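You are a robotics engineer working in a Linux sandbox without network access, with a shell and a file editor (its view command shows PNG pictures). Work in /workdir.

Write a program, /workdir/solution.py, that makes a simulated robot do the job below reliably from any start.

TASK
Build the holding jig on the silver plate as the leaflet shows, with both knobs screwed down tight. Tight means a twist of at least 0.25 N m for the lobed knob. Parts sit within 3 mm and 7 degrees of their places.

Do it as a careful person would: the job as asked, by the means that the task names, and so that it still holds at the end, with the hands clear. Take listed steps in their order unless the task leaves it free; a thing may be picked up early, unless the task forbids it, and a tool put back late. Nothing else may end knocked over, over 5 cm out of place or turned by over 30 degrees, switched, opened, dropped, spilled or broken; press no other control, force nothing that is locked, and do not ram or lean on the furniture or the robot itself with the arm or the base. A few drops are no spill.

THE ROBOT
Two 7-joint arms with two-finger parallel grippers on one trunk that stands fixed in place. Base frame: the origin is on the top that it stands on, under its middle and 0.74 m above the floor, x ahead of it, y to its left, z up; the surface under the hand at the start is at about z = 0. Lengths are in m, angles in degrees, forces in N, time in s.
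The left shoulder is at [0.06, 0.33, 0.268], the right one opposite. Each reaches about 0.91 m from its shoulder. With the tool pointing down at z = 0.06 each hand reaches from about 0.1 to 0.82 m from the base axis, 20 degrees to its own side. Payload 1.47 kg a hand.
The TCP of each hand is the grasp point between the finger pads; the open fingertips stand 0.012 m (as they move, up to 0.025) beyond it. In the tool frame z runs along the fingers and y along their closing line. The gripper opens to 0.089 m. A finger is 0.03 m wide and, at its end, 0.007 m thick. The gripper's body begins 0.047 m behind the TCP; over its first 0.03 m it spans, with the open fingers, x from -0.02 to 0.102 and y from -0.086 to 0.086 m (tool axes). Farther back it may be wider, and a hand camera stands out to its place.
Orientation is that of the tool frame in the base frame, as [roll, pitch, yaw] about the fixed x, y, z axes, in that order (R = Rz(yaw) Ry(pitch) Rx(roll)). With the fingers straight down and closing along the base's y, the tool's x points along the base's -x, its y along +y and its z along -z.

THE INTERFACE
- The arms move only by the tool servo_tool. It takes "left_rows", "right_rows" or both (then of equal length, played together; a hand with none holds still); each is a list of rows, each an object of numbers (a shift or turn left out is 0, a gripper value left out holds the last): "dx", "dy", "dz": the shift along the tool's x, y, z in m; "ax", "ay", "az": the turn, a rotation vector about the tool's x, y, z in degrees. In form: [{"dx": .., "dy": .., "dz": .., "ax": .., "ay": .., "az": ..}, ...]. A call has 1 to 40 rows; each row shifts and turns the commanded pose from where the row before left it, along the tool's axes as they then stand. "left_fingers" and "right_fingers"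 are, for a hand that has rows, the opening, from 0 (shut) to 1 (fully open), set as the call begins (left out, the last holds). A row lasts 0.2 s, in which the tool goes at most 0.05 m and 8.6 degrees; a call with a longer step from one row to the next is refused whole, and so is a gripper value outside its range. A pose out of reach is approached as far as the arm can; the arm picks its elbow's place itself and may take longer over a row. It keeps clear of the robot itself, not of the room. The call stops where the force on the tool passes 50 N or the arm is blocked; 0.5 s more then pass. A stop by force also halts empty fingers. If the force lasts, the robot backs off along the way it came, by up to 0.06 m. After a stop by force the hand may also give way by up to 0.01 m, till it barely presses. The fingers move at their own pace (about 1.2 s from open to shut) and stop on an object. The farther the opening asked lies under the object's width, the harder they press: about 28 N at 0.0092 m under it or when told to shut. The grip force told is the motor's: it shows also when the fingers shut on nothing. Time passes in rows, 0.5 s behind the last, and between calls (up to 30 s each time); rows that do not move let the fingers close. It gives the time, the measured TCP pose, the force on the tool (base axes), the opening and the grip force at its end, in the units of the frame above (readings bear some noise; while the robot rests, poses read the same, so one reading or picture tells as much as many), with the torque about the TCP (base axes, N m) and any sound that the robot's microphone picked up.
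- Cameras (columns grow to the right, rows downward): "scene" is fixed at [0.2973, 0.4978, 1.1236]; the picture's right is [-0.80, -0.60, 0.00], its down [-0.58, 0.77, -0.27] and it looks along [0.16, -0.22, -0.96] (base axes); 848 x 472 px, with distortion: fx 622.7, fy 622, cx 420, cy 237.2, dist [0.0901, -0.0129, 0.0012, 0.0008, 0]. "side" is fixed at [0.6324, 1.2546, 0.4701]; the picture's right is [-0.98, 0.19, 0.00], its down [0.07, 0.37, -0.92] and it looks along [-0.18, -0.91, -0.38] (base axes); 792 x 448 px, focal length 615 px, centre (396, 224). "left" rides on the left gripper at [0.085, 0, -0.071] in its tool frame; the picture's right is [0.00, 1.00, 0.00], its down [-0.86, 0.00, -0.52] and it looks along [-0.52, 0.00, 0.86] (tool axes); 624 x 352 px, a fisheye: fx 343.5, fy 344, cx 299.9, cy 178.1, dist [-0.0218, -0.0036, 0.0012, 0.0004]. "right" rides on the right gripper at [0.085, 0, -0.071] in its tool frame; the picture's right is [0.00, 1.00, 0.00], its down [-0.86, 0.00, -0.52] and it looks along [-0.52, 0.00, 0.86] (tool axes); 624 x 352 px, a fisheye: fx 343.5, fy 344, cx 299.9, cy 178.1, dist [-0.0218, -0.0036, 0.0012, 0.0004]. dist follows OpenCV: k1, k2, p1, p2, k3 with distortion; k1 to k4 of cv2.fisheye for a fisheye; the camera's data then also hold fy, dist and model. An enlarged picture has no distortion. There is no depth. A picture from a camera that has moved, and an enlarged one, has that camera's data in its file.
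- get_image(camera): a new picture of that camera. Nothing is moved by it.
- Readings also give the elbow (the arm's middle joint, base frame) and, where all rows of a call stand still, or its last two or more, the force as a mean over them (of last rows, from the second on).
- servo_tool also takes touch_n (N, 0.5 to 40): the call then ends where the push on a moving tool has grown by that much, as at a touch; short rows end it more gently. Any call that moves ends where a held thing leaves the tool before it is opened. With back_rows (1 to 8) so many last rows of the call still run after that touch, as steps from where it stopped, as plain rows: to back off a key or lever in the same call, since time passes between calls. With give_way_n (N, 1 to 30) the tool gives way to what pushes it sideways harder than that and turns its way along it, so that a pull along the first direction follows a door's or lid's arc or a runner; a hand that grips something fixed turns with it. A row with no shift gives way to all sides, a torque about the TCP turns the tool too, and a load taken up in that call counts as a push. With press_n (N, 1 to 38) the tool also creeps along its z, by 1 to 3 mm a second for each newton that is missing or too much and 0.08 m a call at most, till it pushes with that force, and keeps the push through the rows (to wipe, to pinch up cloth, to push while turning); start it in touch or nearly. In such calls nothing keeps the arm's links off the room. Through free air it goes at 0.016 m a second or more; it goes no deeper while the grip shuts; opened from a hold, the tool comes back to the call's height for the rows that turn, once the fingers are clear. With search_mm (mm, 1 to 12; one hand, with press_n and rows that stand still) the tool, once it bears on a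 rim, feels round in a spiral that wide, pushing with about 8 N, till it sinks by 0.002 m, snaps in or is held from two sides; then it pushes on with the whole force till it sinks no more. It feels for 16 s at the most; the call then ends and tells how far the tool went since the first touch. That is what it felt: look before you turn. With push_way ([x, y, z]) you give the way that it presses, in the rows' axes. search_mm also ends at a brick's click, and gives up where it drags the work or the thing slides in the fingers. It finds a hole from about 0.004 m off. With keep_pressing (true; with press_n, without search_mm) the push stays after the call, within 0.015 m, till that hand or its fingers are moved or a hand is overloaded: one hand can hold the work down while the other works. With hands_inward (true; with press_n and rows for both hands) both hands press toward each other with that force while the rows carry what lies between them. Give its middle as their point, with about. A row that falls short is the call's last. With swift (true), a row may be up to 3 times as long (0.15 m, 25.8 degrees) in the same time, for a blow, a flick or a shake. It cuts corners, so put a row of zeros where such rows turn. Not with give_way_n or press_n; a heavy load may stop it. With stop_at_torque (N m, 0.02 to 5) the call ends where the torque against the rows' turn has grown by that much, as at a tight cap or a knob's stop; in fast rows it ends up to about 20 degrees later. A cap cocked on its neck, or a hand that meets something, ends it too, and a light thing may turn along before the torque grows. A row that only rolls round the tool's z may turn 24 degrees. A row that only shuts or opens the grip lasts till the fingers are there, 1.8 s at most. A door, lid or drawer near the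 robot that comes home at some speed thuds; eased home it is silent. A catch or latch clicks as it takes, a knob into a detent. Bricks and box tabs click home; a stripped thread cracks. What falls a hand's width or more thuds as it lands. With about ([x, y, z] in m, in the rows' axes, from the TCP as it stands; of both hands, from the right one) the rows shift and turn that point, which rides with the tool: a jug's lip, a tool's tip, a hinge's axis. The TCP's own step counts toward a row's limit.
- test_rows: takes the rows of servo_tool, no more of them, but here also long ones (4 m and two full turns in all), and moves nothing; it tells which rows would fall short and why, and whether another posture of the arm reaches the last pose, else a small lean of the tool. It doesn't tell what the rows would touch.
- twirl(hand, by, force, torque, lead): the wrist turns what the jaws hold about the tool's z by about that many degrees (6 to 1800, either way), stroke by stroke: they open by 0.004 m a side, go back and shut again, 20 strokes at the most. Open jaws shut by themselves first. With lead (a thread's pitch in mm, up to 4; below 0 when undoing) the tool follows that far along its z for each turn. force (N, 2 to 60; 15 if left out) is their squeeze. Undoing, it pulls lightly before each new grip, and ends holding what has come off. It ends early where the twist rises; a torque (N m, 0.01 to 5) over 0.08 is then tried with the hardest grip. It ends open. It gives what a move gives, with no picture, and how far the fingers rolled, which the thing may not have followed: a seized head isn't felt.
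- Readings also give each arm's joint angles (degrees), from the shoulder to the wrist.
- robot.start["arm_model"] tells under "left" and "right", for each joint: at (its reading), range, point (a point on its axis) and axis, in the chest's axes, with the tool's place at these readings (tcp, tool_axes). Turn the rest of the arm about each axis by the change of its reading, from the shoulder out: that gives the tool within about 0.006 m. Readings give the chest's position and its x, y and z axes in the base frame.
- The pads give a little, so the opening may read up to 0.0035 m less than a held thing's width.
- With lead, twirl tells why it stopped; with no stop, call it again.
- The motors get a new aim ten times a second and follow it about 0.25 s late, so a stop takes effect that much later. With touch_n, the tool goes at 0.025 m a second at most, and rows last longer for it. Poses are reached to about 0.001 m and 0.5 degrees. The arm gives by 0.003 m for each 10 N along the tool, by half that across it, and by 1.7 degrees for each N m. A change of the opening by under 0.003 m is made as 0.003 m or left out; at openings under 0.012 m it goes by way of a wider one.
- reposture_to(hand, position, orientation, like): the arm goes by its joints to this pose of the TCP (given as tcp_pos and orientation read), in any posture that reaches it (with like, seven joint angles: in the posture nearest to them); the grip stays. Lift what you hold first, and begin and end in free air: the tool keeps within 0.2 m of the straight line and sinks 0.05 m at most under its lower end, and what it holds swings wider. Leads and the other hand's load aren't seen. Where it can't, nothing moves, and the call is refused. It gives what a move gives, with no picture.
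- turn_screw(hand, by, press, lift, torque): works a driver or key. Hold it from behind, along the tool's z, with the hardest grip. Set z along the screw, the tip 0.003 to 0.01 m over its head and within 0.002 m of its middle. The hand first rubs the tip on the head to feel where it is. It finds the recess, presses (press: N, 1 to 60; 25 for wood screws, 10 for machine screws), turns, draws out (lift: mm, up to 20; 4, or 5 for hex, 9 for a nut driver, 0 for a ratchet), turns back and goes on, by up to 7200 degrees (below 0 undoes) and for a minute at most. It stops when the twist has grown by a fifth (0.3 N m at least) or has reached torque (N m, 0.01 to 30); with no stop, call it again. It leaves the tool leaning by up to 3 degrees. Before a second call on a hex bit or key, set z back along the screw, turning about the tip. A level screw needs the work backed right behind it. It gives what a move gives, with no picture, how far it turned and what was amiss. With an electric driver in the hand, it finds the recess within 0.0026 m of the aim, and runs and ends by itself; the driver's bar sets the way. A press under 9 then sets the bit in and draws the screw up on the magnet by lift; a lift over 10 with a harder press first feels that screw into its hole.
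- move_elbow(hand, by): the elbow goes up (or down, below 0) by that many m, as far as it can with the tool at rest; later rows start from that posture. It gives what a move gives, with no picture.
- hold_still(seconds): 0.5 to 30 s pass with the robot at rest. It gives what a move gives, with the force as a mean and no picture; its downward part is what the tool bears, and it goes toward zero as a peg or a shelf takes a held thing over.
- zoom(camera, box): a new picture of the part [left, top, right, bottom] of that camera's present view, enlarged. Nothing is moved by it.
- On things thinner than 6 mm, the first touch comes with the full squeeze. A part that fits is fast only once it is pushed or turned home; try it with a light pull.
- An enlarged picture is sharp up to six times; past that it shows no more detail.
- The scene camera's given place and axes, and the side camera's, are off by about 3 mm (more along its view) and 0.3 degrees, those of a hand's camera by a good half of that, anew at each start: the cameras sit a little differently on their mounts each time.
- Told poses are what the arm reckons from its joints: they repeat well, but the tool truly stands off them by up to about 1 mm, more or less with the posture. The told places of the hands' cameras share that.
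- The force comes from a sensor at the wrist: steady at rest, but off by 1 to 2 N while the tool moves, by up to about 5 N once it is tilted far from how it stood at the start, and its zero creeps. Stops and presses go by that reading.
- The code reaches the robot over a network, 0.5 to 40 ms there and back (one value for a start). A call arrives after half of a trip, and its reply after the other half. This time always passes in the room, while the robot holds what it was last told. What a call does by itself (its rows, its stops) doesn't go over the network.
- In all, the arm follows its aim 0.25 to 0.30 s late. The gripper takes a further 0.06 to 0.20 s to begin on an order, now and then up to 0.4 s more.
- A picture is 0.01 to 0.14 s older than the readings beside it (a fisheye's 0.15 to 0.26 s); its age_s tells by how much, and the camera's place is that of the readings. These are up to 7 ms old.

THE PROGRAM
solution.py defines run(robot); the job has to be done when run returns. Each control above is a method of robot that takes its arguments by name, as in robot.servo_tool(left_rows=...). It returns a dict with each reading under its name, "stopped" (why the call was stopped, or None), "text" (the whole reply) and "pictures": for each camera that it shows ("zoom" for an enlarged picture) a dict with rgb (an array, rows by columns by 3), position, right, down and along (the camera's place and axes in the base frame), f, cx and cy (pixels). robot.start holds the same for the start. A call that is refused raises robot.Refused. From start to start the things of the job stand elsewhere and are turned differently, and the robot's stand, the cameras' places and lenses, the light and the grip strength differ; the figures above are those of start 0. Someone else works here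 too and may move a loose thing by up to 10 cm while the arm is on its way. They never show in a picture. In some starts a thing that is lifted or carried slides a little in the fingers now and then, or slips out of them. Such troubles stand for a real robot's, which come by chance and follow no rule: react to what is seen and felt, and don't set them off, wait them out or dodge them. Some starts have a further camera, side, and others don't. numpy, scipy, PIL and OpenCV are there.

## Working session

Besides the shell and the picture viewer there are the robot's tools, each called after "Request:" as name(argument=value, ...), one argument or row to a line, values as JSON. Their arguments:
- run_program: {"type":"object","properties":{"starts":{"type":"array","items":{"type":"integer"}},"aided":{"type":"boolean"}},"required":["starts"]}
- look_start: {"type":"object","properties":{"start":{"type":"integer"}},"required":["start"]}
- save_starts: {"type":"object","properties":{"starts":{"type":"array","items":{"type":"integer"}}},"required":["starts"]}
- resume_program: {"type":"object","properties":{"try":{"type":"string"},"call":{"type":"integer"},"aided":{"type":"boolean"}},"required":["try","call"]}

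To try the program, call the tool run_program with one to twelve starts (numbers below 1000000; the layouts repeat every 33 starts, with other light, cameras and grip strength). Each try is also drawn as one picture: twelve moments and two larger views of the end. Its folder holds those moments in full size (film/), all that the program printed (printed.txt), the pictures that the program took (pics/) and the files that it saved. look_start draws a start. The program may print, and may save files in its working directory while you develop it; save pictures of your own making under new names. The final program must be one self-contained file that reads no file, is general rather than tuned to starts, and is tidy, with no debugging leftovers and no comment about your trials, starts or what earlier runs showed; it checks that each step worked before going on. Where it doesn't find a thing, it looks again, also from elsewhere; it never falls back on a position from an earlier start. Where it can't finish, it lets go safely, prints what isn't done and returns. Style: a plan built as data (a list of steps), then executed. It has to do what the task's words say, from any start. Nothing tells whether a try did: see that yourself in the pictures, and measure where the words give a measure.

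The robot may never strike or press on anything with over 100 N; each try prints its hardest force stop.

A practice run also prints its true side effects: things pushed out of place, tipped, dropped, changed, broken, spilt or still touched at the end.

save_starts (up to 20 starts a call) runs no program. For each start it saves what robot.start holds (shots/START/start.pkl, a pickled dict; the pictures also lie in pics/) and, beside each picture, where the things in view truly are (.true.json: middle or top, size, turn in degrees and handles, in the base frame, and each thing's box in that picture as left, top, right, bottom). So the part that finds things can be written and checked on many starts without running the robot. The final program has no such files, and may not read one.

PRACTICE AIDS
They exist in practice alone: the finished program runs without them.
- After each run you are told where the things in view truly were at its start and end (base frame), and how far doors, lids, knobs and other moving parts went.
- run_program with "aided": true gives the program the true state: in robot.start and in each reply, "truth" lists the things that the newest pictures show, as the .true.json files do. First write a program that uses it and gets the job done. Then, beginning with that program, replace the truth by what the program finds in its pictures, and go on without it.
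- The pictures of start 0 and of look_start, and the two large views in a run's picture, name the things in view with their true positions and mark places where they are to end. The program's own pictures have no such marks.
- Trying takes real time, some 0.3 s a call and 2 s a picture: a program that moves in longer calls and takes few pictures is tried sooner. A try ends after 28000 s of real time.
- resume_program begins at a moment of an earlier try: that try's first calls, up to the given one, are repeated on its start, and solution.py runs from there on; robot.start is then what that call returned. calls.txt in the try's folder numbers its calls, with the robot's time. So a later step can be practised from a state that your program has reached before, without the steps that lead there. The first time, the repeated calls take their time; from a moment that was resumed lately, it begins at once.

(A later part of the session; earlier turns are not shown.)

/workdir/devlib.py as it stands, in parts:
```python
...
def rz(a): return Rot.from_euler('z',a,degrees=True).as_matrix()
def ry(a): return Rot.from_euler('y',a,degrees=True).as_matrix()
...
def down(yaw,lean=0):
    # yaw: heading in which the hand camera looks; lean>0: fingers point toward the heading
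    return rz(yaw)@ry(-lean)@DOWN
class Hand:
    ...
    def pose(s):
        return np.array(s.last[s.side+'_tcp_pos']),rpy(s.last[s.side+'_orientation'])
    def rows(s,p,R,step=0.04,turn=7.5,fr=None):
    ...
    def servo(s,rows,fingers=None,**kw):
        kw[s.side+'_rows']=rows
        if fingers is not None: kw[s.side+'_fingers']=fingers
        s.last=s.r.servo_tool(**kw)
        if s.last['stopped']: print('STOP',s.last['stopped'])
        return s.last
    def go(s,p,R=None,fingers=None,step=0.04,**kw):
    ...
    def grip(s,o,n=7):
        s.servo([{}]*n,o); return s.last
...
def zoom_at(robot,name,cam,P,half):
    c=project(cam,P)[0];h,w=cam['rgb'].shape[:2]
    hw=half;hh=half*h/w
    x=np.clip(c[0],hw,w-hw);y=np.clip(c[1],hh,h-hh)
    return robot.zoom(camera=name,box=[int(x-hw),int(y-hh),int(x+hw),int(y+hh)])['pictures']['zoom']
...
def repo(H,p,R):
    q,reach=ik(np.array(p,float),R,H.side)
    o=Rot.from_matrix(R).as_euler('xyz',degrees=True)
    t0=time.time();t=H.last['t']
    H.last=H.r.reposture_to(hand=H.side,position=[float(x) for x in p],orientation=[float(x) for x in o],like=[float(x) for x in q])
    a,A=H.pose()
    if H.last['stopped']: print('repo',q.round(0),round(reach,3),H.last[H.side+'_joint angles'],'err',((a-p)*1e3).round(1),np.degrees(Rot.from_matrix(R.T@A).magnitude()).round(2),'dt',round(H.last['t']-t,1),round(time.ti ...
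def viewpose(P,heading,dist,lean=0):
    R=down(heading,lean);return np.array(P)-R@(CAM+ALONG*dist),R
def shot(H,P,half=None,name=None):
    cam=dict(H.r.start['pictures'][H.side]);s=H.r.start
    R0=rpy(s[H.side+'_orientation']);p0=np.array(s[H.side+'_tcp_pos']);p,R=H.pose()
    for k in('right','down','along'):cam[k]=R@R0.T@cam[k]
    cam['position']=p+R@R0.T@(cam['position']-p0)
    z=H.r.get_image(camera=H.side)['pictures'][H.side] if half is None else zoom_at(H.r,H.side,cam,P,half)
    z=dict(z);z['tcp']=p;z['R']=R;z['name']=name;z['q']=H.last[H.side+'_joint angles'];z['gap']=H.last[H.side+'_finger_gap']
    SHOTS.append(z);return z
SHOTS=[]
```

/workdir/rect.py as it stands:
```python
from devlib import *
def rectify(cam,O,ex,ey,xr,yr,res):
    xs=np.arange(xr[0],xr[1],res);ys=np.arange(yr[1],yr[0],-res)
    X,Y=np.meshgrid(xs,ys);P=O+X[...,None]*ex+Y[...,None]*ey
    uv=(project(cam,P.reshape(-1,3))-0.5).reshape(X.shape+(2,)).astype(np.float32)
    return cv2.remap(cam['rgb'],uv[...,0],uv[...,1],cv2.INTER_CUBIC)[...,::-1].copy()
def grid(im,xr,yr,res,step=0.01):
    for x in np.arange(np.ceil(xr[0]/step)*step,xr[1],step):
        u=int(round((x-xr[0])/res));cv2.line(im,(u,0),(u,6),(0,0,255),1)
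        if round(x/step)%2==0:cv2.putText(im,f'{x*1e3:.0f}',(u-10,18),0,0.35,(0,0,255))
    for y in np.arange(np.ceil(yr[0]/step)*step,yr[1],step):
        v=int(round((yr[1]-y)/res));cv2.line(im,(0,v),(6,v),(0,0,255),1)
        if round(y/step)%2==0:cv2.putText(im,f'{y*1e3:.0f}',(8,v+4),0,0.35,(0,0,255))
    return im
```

View /workdir/v/a.png

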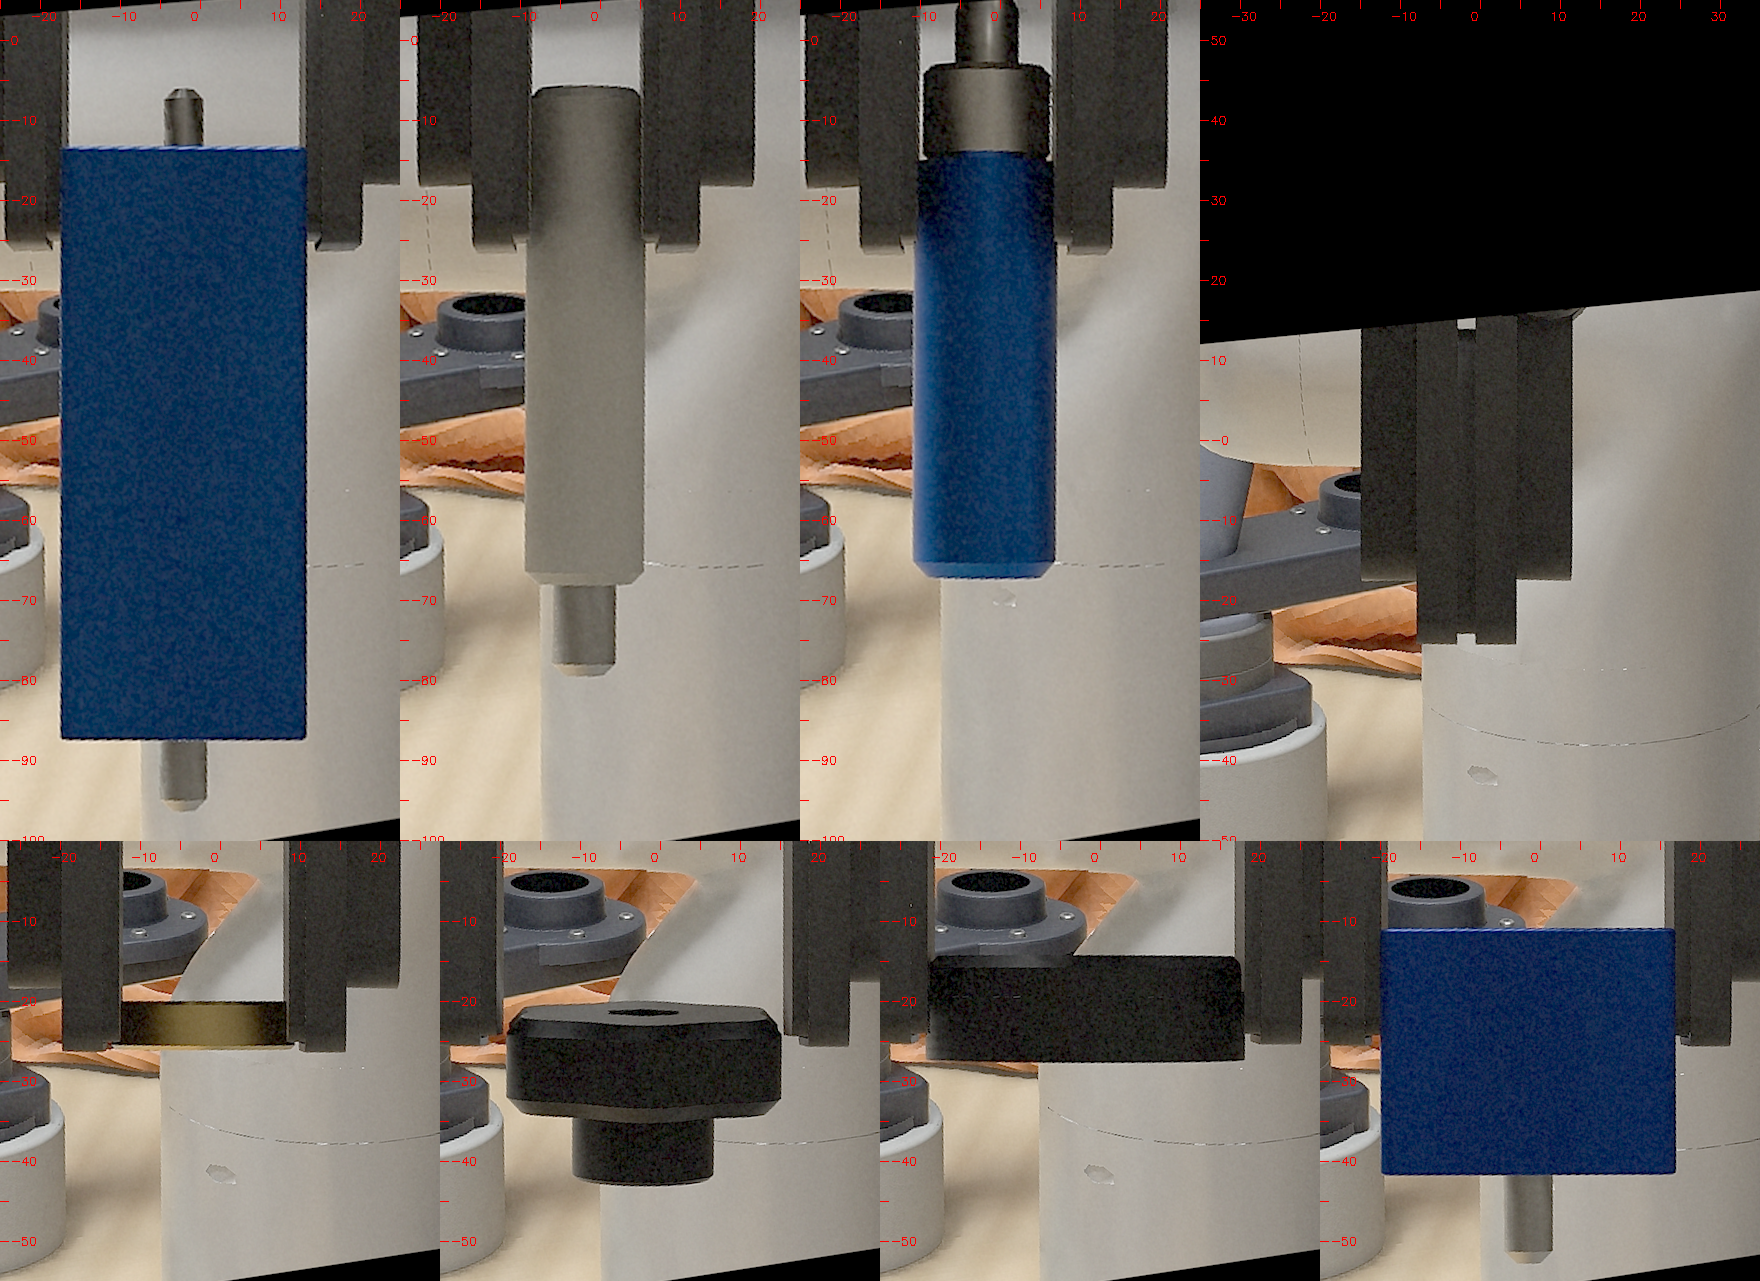

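View /workdir/v/b.png

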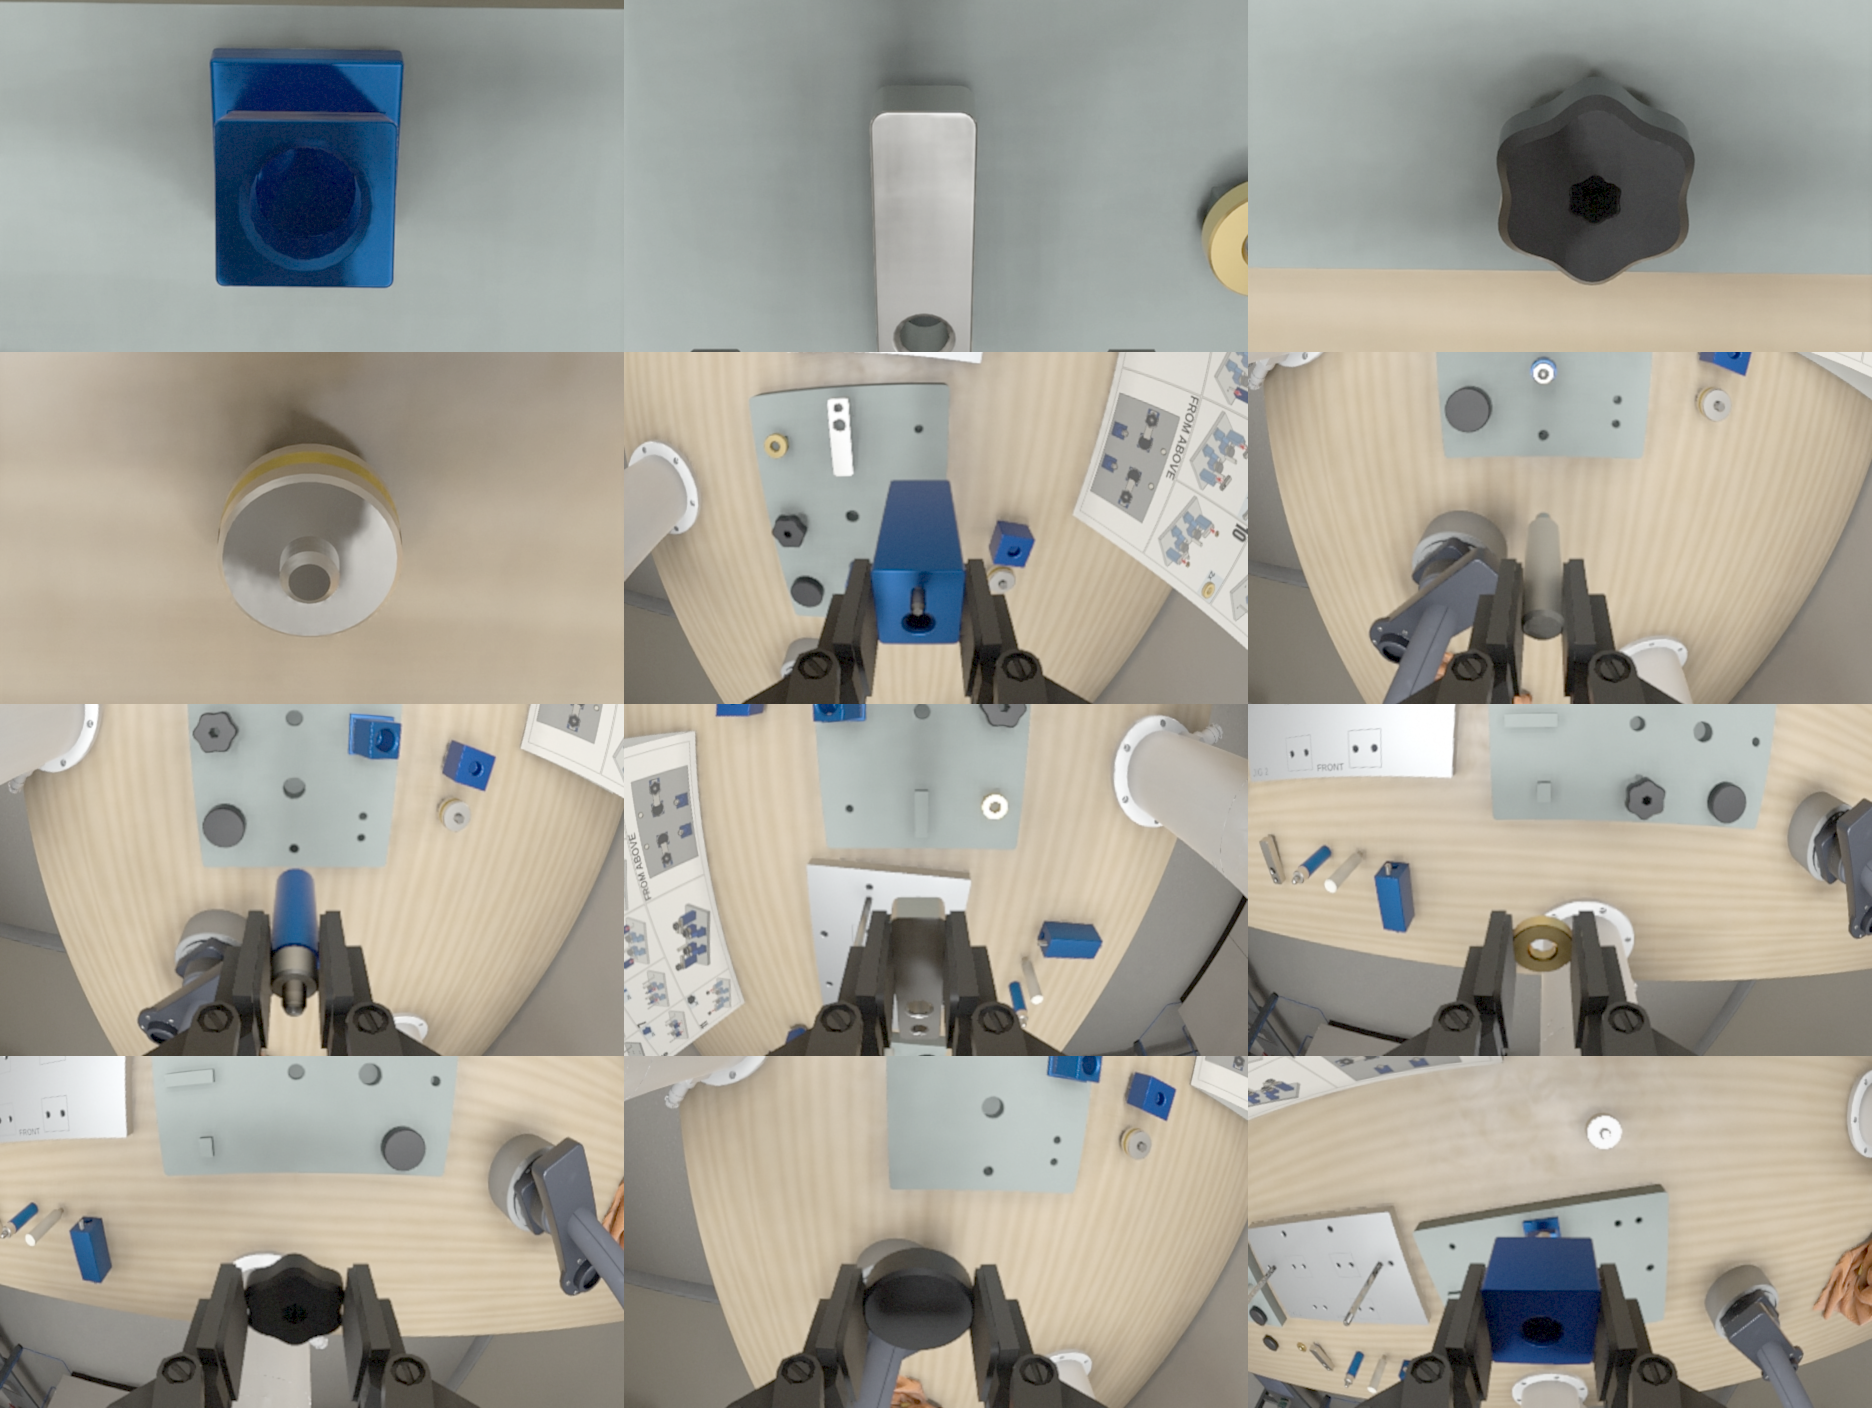

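```bash
cd /workdir; cat > exp.py <<'E'
def tip(gap): return 0.012+np.sqrt(.055**2-(.035465-(.0888-gap)/2)**2)-.042
def run(robot):
    L=Hand(robot,'left');Rr=Hand(robot,'right')
    T=robot.start['truth']
    Rr.go([0.25,-0.3,0.35])
    post=[t for t in T if t['name']=='stop post' and t['centre'][0]<0.3][0]
    yaw=post['yaw'];Rt=rz(yaw);O=np.array(post['centre'])-Rt@[.123,0,0];O[2]=0
    def near(n): 
        t=[t for t in T if t['name']==n and t['centre'][0]<0.45][0];return np.r_[t['centre'][:2],0],t['yaw']
    side=robot.start['pictures']['side']
    items=[('holder',near('probe holder')[0],yaw+90,0.030,0.052),('cell',near('load cell')[0],yaw+90,0.032,0.012),('arm',O+Rt@[-.060,0,0],yaw+180,0.018,0.031)]
    show=np.array([0.50,0.66,0.30]);ray=show-side['position'];ray/=np.linalg.norm(ray)
    dn=np.array([0,0,-1.]);dn-=ray*(dn@ray);dn/=np.linalg.norm(dn)
    A=np.c_[ray,np.cross(dn,ray),dn]
    for k,(n,c,h,w,zt) in enumerate(items):
        R=down(h);p=c+[0,0,zt+tip(w)]
        if n=='holder': p=p+Rt@[0,.008,0]
        if n=='arm': R=down(yaw,-25)@rz(180)@rz(180);p=O+Rt@[-.058,0,.035]-R[:,2]*.018
        repo(L,np.r_[p[:2],0.2],R)
        for i in range(3):
            L.grip(min(1,(w+0.02)/0.0888),2)
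            L.go(p+[0,0,0.07],R)
            L.go(p,R,step=0.015)
            r=L.grip(0,3);print(n,r['left_finger_gap'],r['left_finger_force'],r['left_force'])
            L.go(p+[0,0,0.03],R,step=0.01);r=L.go(np.r_[p[:2],0.25],R)
            if r['left_finger_gap']>0.01: break
        shot(L,None,None,n+'_hand')
        for j,Q in enumerate([A,A@rz(-90),A@ry(-80)]):
            P=show-Q[:,2]*0.03
            try:
                repo(L,P,Q)
            except robot.Refused as e: L.go(P,Q)
            z=zoom_at(robot,'side',side,show,66);z['tcp'],z['R']=L.pose();z['name']=n+'_side%d'%j;SHOTS.append(z)
        d=np.array([0.34,0.48,0])+k*np.array([.035,.035,0])
        repo(L,d+[0,0,0.2],down(135));L.go(d+[0,0,0.095],down(135));L.go(d+[0,0,0.03],down(135),touch_n=5)
        L.grip((w+0.015)/0.0888,3);L.go(d+[0,0,0.25],down(135))
        pickle.dump(SHOTS,open('shots.pkl','wb'))
    P=np.array([.454,.338,.015])
    for h in(90,270):
      for x,y in[(-.044,.045),(.044,.045),(.044,-.057),(.108,.018)]:
        c=P+rz(-135)@[x,y,0]
        repo(L,*viewpose(c,h+45,0.26));shot(L,c,80,'plate')
    pickle.dump(SHOTS,open('shots.pkl','wb'))
E
sed -i "s/        if s.last\['stopped'\]: print('STOP',s.last\['stopped'\])/        if s.last['stopped']: print('STOP',s.last['stopped'][:70])/; s/        if s.last\['stopped'\]: print('go'.*/        pass/" devlib.py; cat devlib.py exp.py > solution.py
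```

```text
(no output)
```

Request:
run_program(
  starts=[17],
  aided=true,
)

```text
start 17: the program ran to its end; ended at 124 s after 74 calls; force stops 0; side effects: none; picture: runs/006_start17/film.png
truly, at the start (base frame, m): jig plate middle [0.454, 0.338, 0.06], turned -135.0 degrees; riser block middle [0.644, 0.437, 0.032], turned -135.0 degrees; load cell middle [0.717, 0.406, 0.016], turned -4.0 degrees; rest pad middle [0.556, 0.53, 0.029], turned -135.0 degrees; probe holder middle [0.837, 0.428, 0.017], turned 29.0 degrees; touch probe middle [0.624, 0.508, 0.041], turned -135.0 degrees; stop post middle [0.582, 0.465, 0.047], turned -135.0 degrees; clamp tower middle [0.77, 0.562, 0.057], turned -135.0 degrees; clamp arm middle [0.729, 0.614, 0.032], turned -135.0 degrees; brass washer middle [0.679, 0.655, 0.032], turned -135.0 degrees; riser block middle [0.269, -0.07, 0.021], turned -114.0 degrees; load cell middle [0.289, -0.009, 0.016], turned -27.0 degrees; rest pad middle [0.115, 0.104, 0.029], turned -133.0 degrees; probe holder middle [0.267, 0.078, 0.037], turned -133.0 degrees; touch probe middle [0.185, 0.085, 0.041], turned -133.0 degrees; stop post middle [0.144, 0.041, 0.047], turned -133.0 degrees
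truly, at the end (base frame, m): jig plate middle [0.454, 0.338, 0.06], turned -135.0 degrees; riser block middle [0.644, 0.437, 0.032], turned -135.0 degrees; load cell middle [0.717, 0.406, 0.016], turned -4.0 degrees; rest pad middle [0.556, 0.53, 0.029], turned -135.0 degrees; probe holder middle [0.837, 0.428, 0.017], turned 29.0 degrees; touch probe middle [0.624, 0.508, 0.041], turned -135.0 degrees; stop post middle [0.582, 0.465, 0.047], turned -135.0 degrees; clamp tower middle [0.77, 0.562, 0.057], turned -135.0 degrees; clamp arm middle [0.729, 0.614, 0.032], turned -135.0 degrees; brass washer middle [0.679, 0.655, 0.032], turned -135.0 degrees; riser block middle [0.269, -0.07, 0.021], turned -114.0 degrees; load cell middle [0.374, 0.516, 0.016], turned 148.0 degrees; rest pad middle [0.115, 0.104, 0.029], turned -133.0 degrees; probe holder middle [0.386, 0.434, 0.017], turned 45.0 degrees; touch probe middle [0.185, 0.085, 0.041], turned -133.0 degrees; stop post middle [0.144, 0.041, 0.047], turned -133.0 degrees
holder 0.03 28.3 [0.3, 0.1, 0.2]
STOP stopped in row 2 (left hand): the force on the tool changed by as much
cell 0.0316 28.3 [-0.2, 0.3, 0.4]
STOP stopped in row 2 (left hand): the force on the tool changed by as much
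arm 0.018 28.0 [0.6, -0.7, 0.5]
STOP stopped in row 2 (left hand): the force on the tool changed by as much
```

```bash
cd /workdir; cat > meas.py <<'E'
from rect import *
def g(im): return (255*(im/255.)**0.5).astype(np.uint8)
def grid2(im,xr,yr,res):
    for x in np.arange(np.ceil(xr[0]/.005)*.005,xr[1],.005):
        u=int(round((x-xr[0])/res));cv2.line(im,(u,0),(u,8),(0,0,255),1)
        if round(x/.005)%2==0:cv2.putText(im,f'{x*1e3:.0f}',(u-10,20),0,0.4,(0,0,255))
    for y in np.arange(np.ceil(yr[0]/.005)*.005,yr[1],.005):
        v=int(round((yr[1]-y)/res));cv2.line(im,(0,v),(8,v),(0,0,255),1)
        if round(y/.005)%2==0:cv2.putText(im,f'{y*1e3:.0f}',(10,v+4),0,0.4,(0,0,255))
    return im
E
cat > t.py <<'E'
from meas import *
S={s['name']:s for s in pickle.load(open('runs/006_start17/shots.pkl','rb'))}
res=0.000125;rows=[]
for n in('holder','cell','arm'):
    ims=[]
    for j in range(3):
        s=S[n+'_side%d'%j];R=s['R'];xr=(-.035,.035);yr=(-.07,0.) if n!='cell' else (-.045,0)
        if n=='arm' and j==1: xr=(-.07,0.)
        if j==0: im=rectify(s,s['tcp'],R[:,1],-R[:,2],xr,yr,res)
        elif j==1: im=rectify(s,s['tcp'],R[:,0],-R[:,2],xr,yr,res)
        else:
            yr=(yr[0]/2,-yr[0]/2);im=rectify(s,s['tcp']+R[:,2]*.04,R[:,1],R[:,0],xr,yr,res)
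        ims.append(grid2(g(im),xr,yr,res)[:int(round((yr[1]-yr[0])/res))-1,:559])
    rows.append(np.hstack(ims))
cv2.imwrite('v/a.png',np.vstack(rows))
E
python3 t.py
```

```text
(no output)
```

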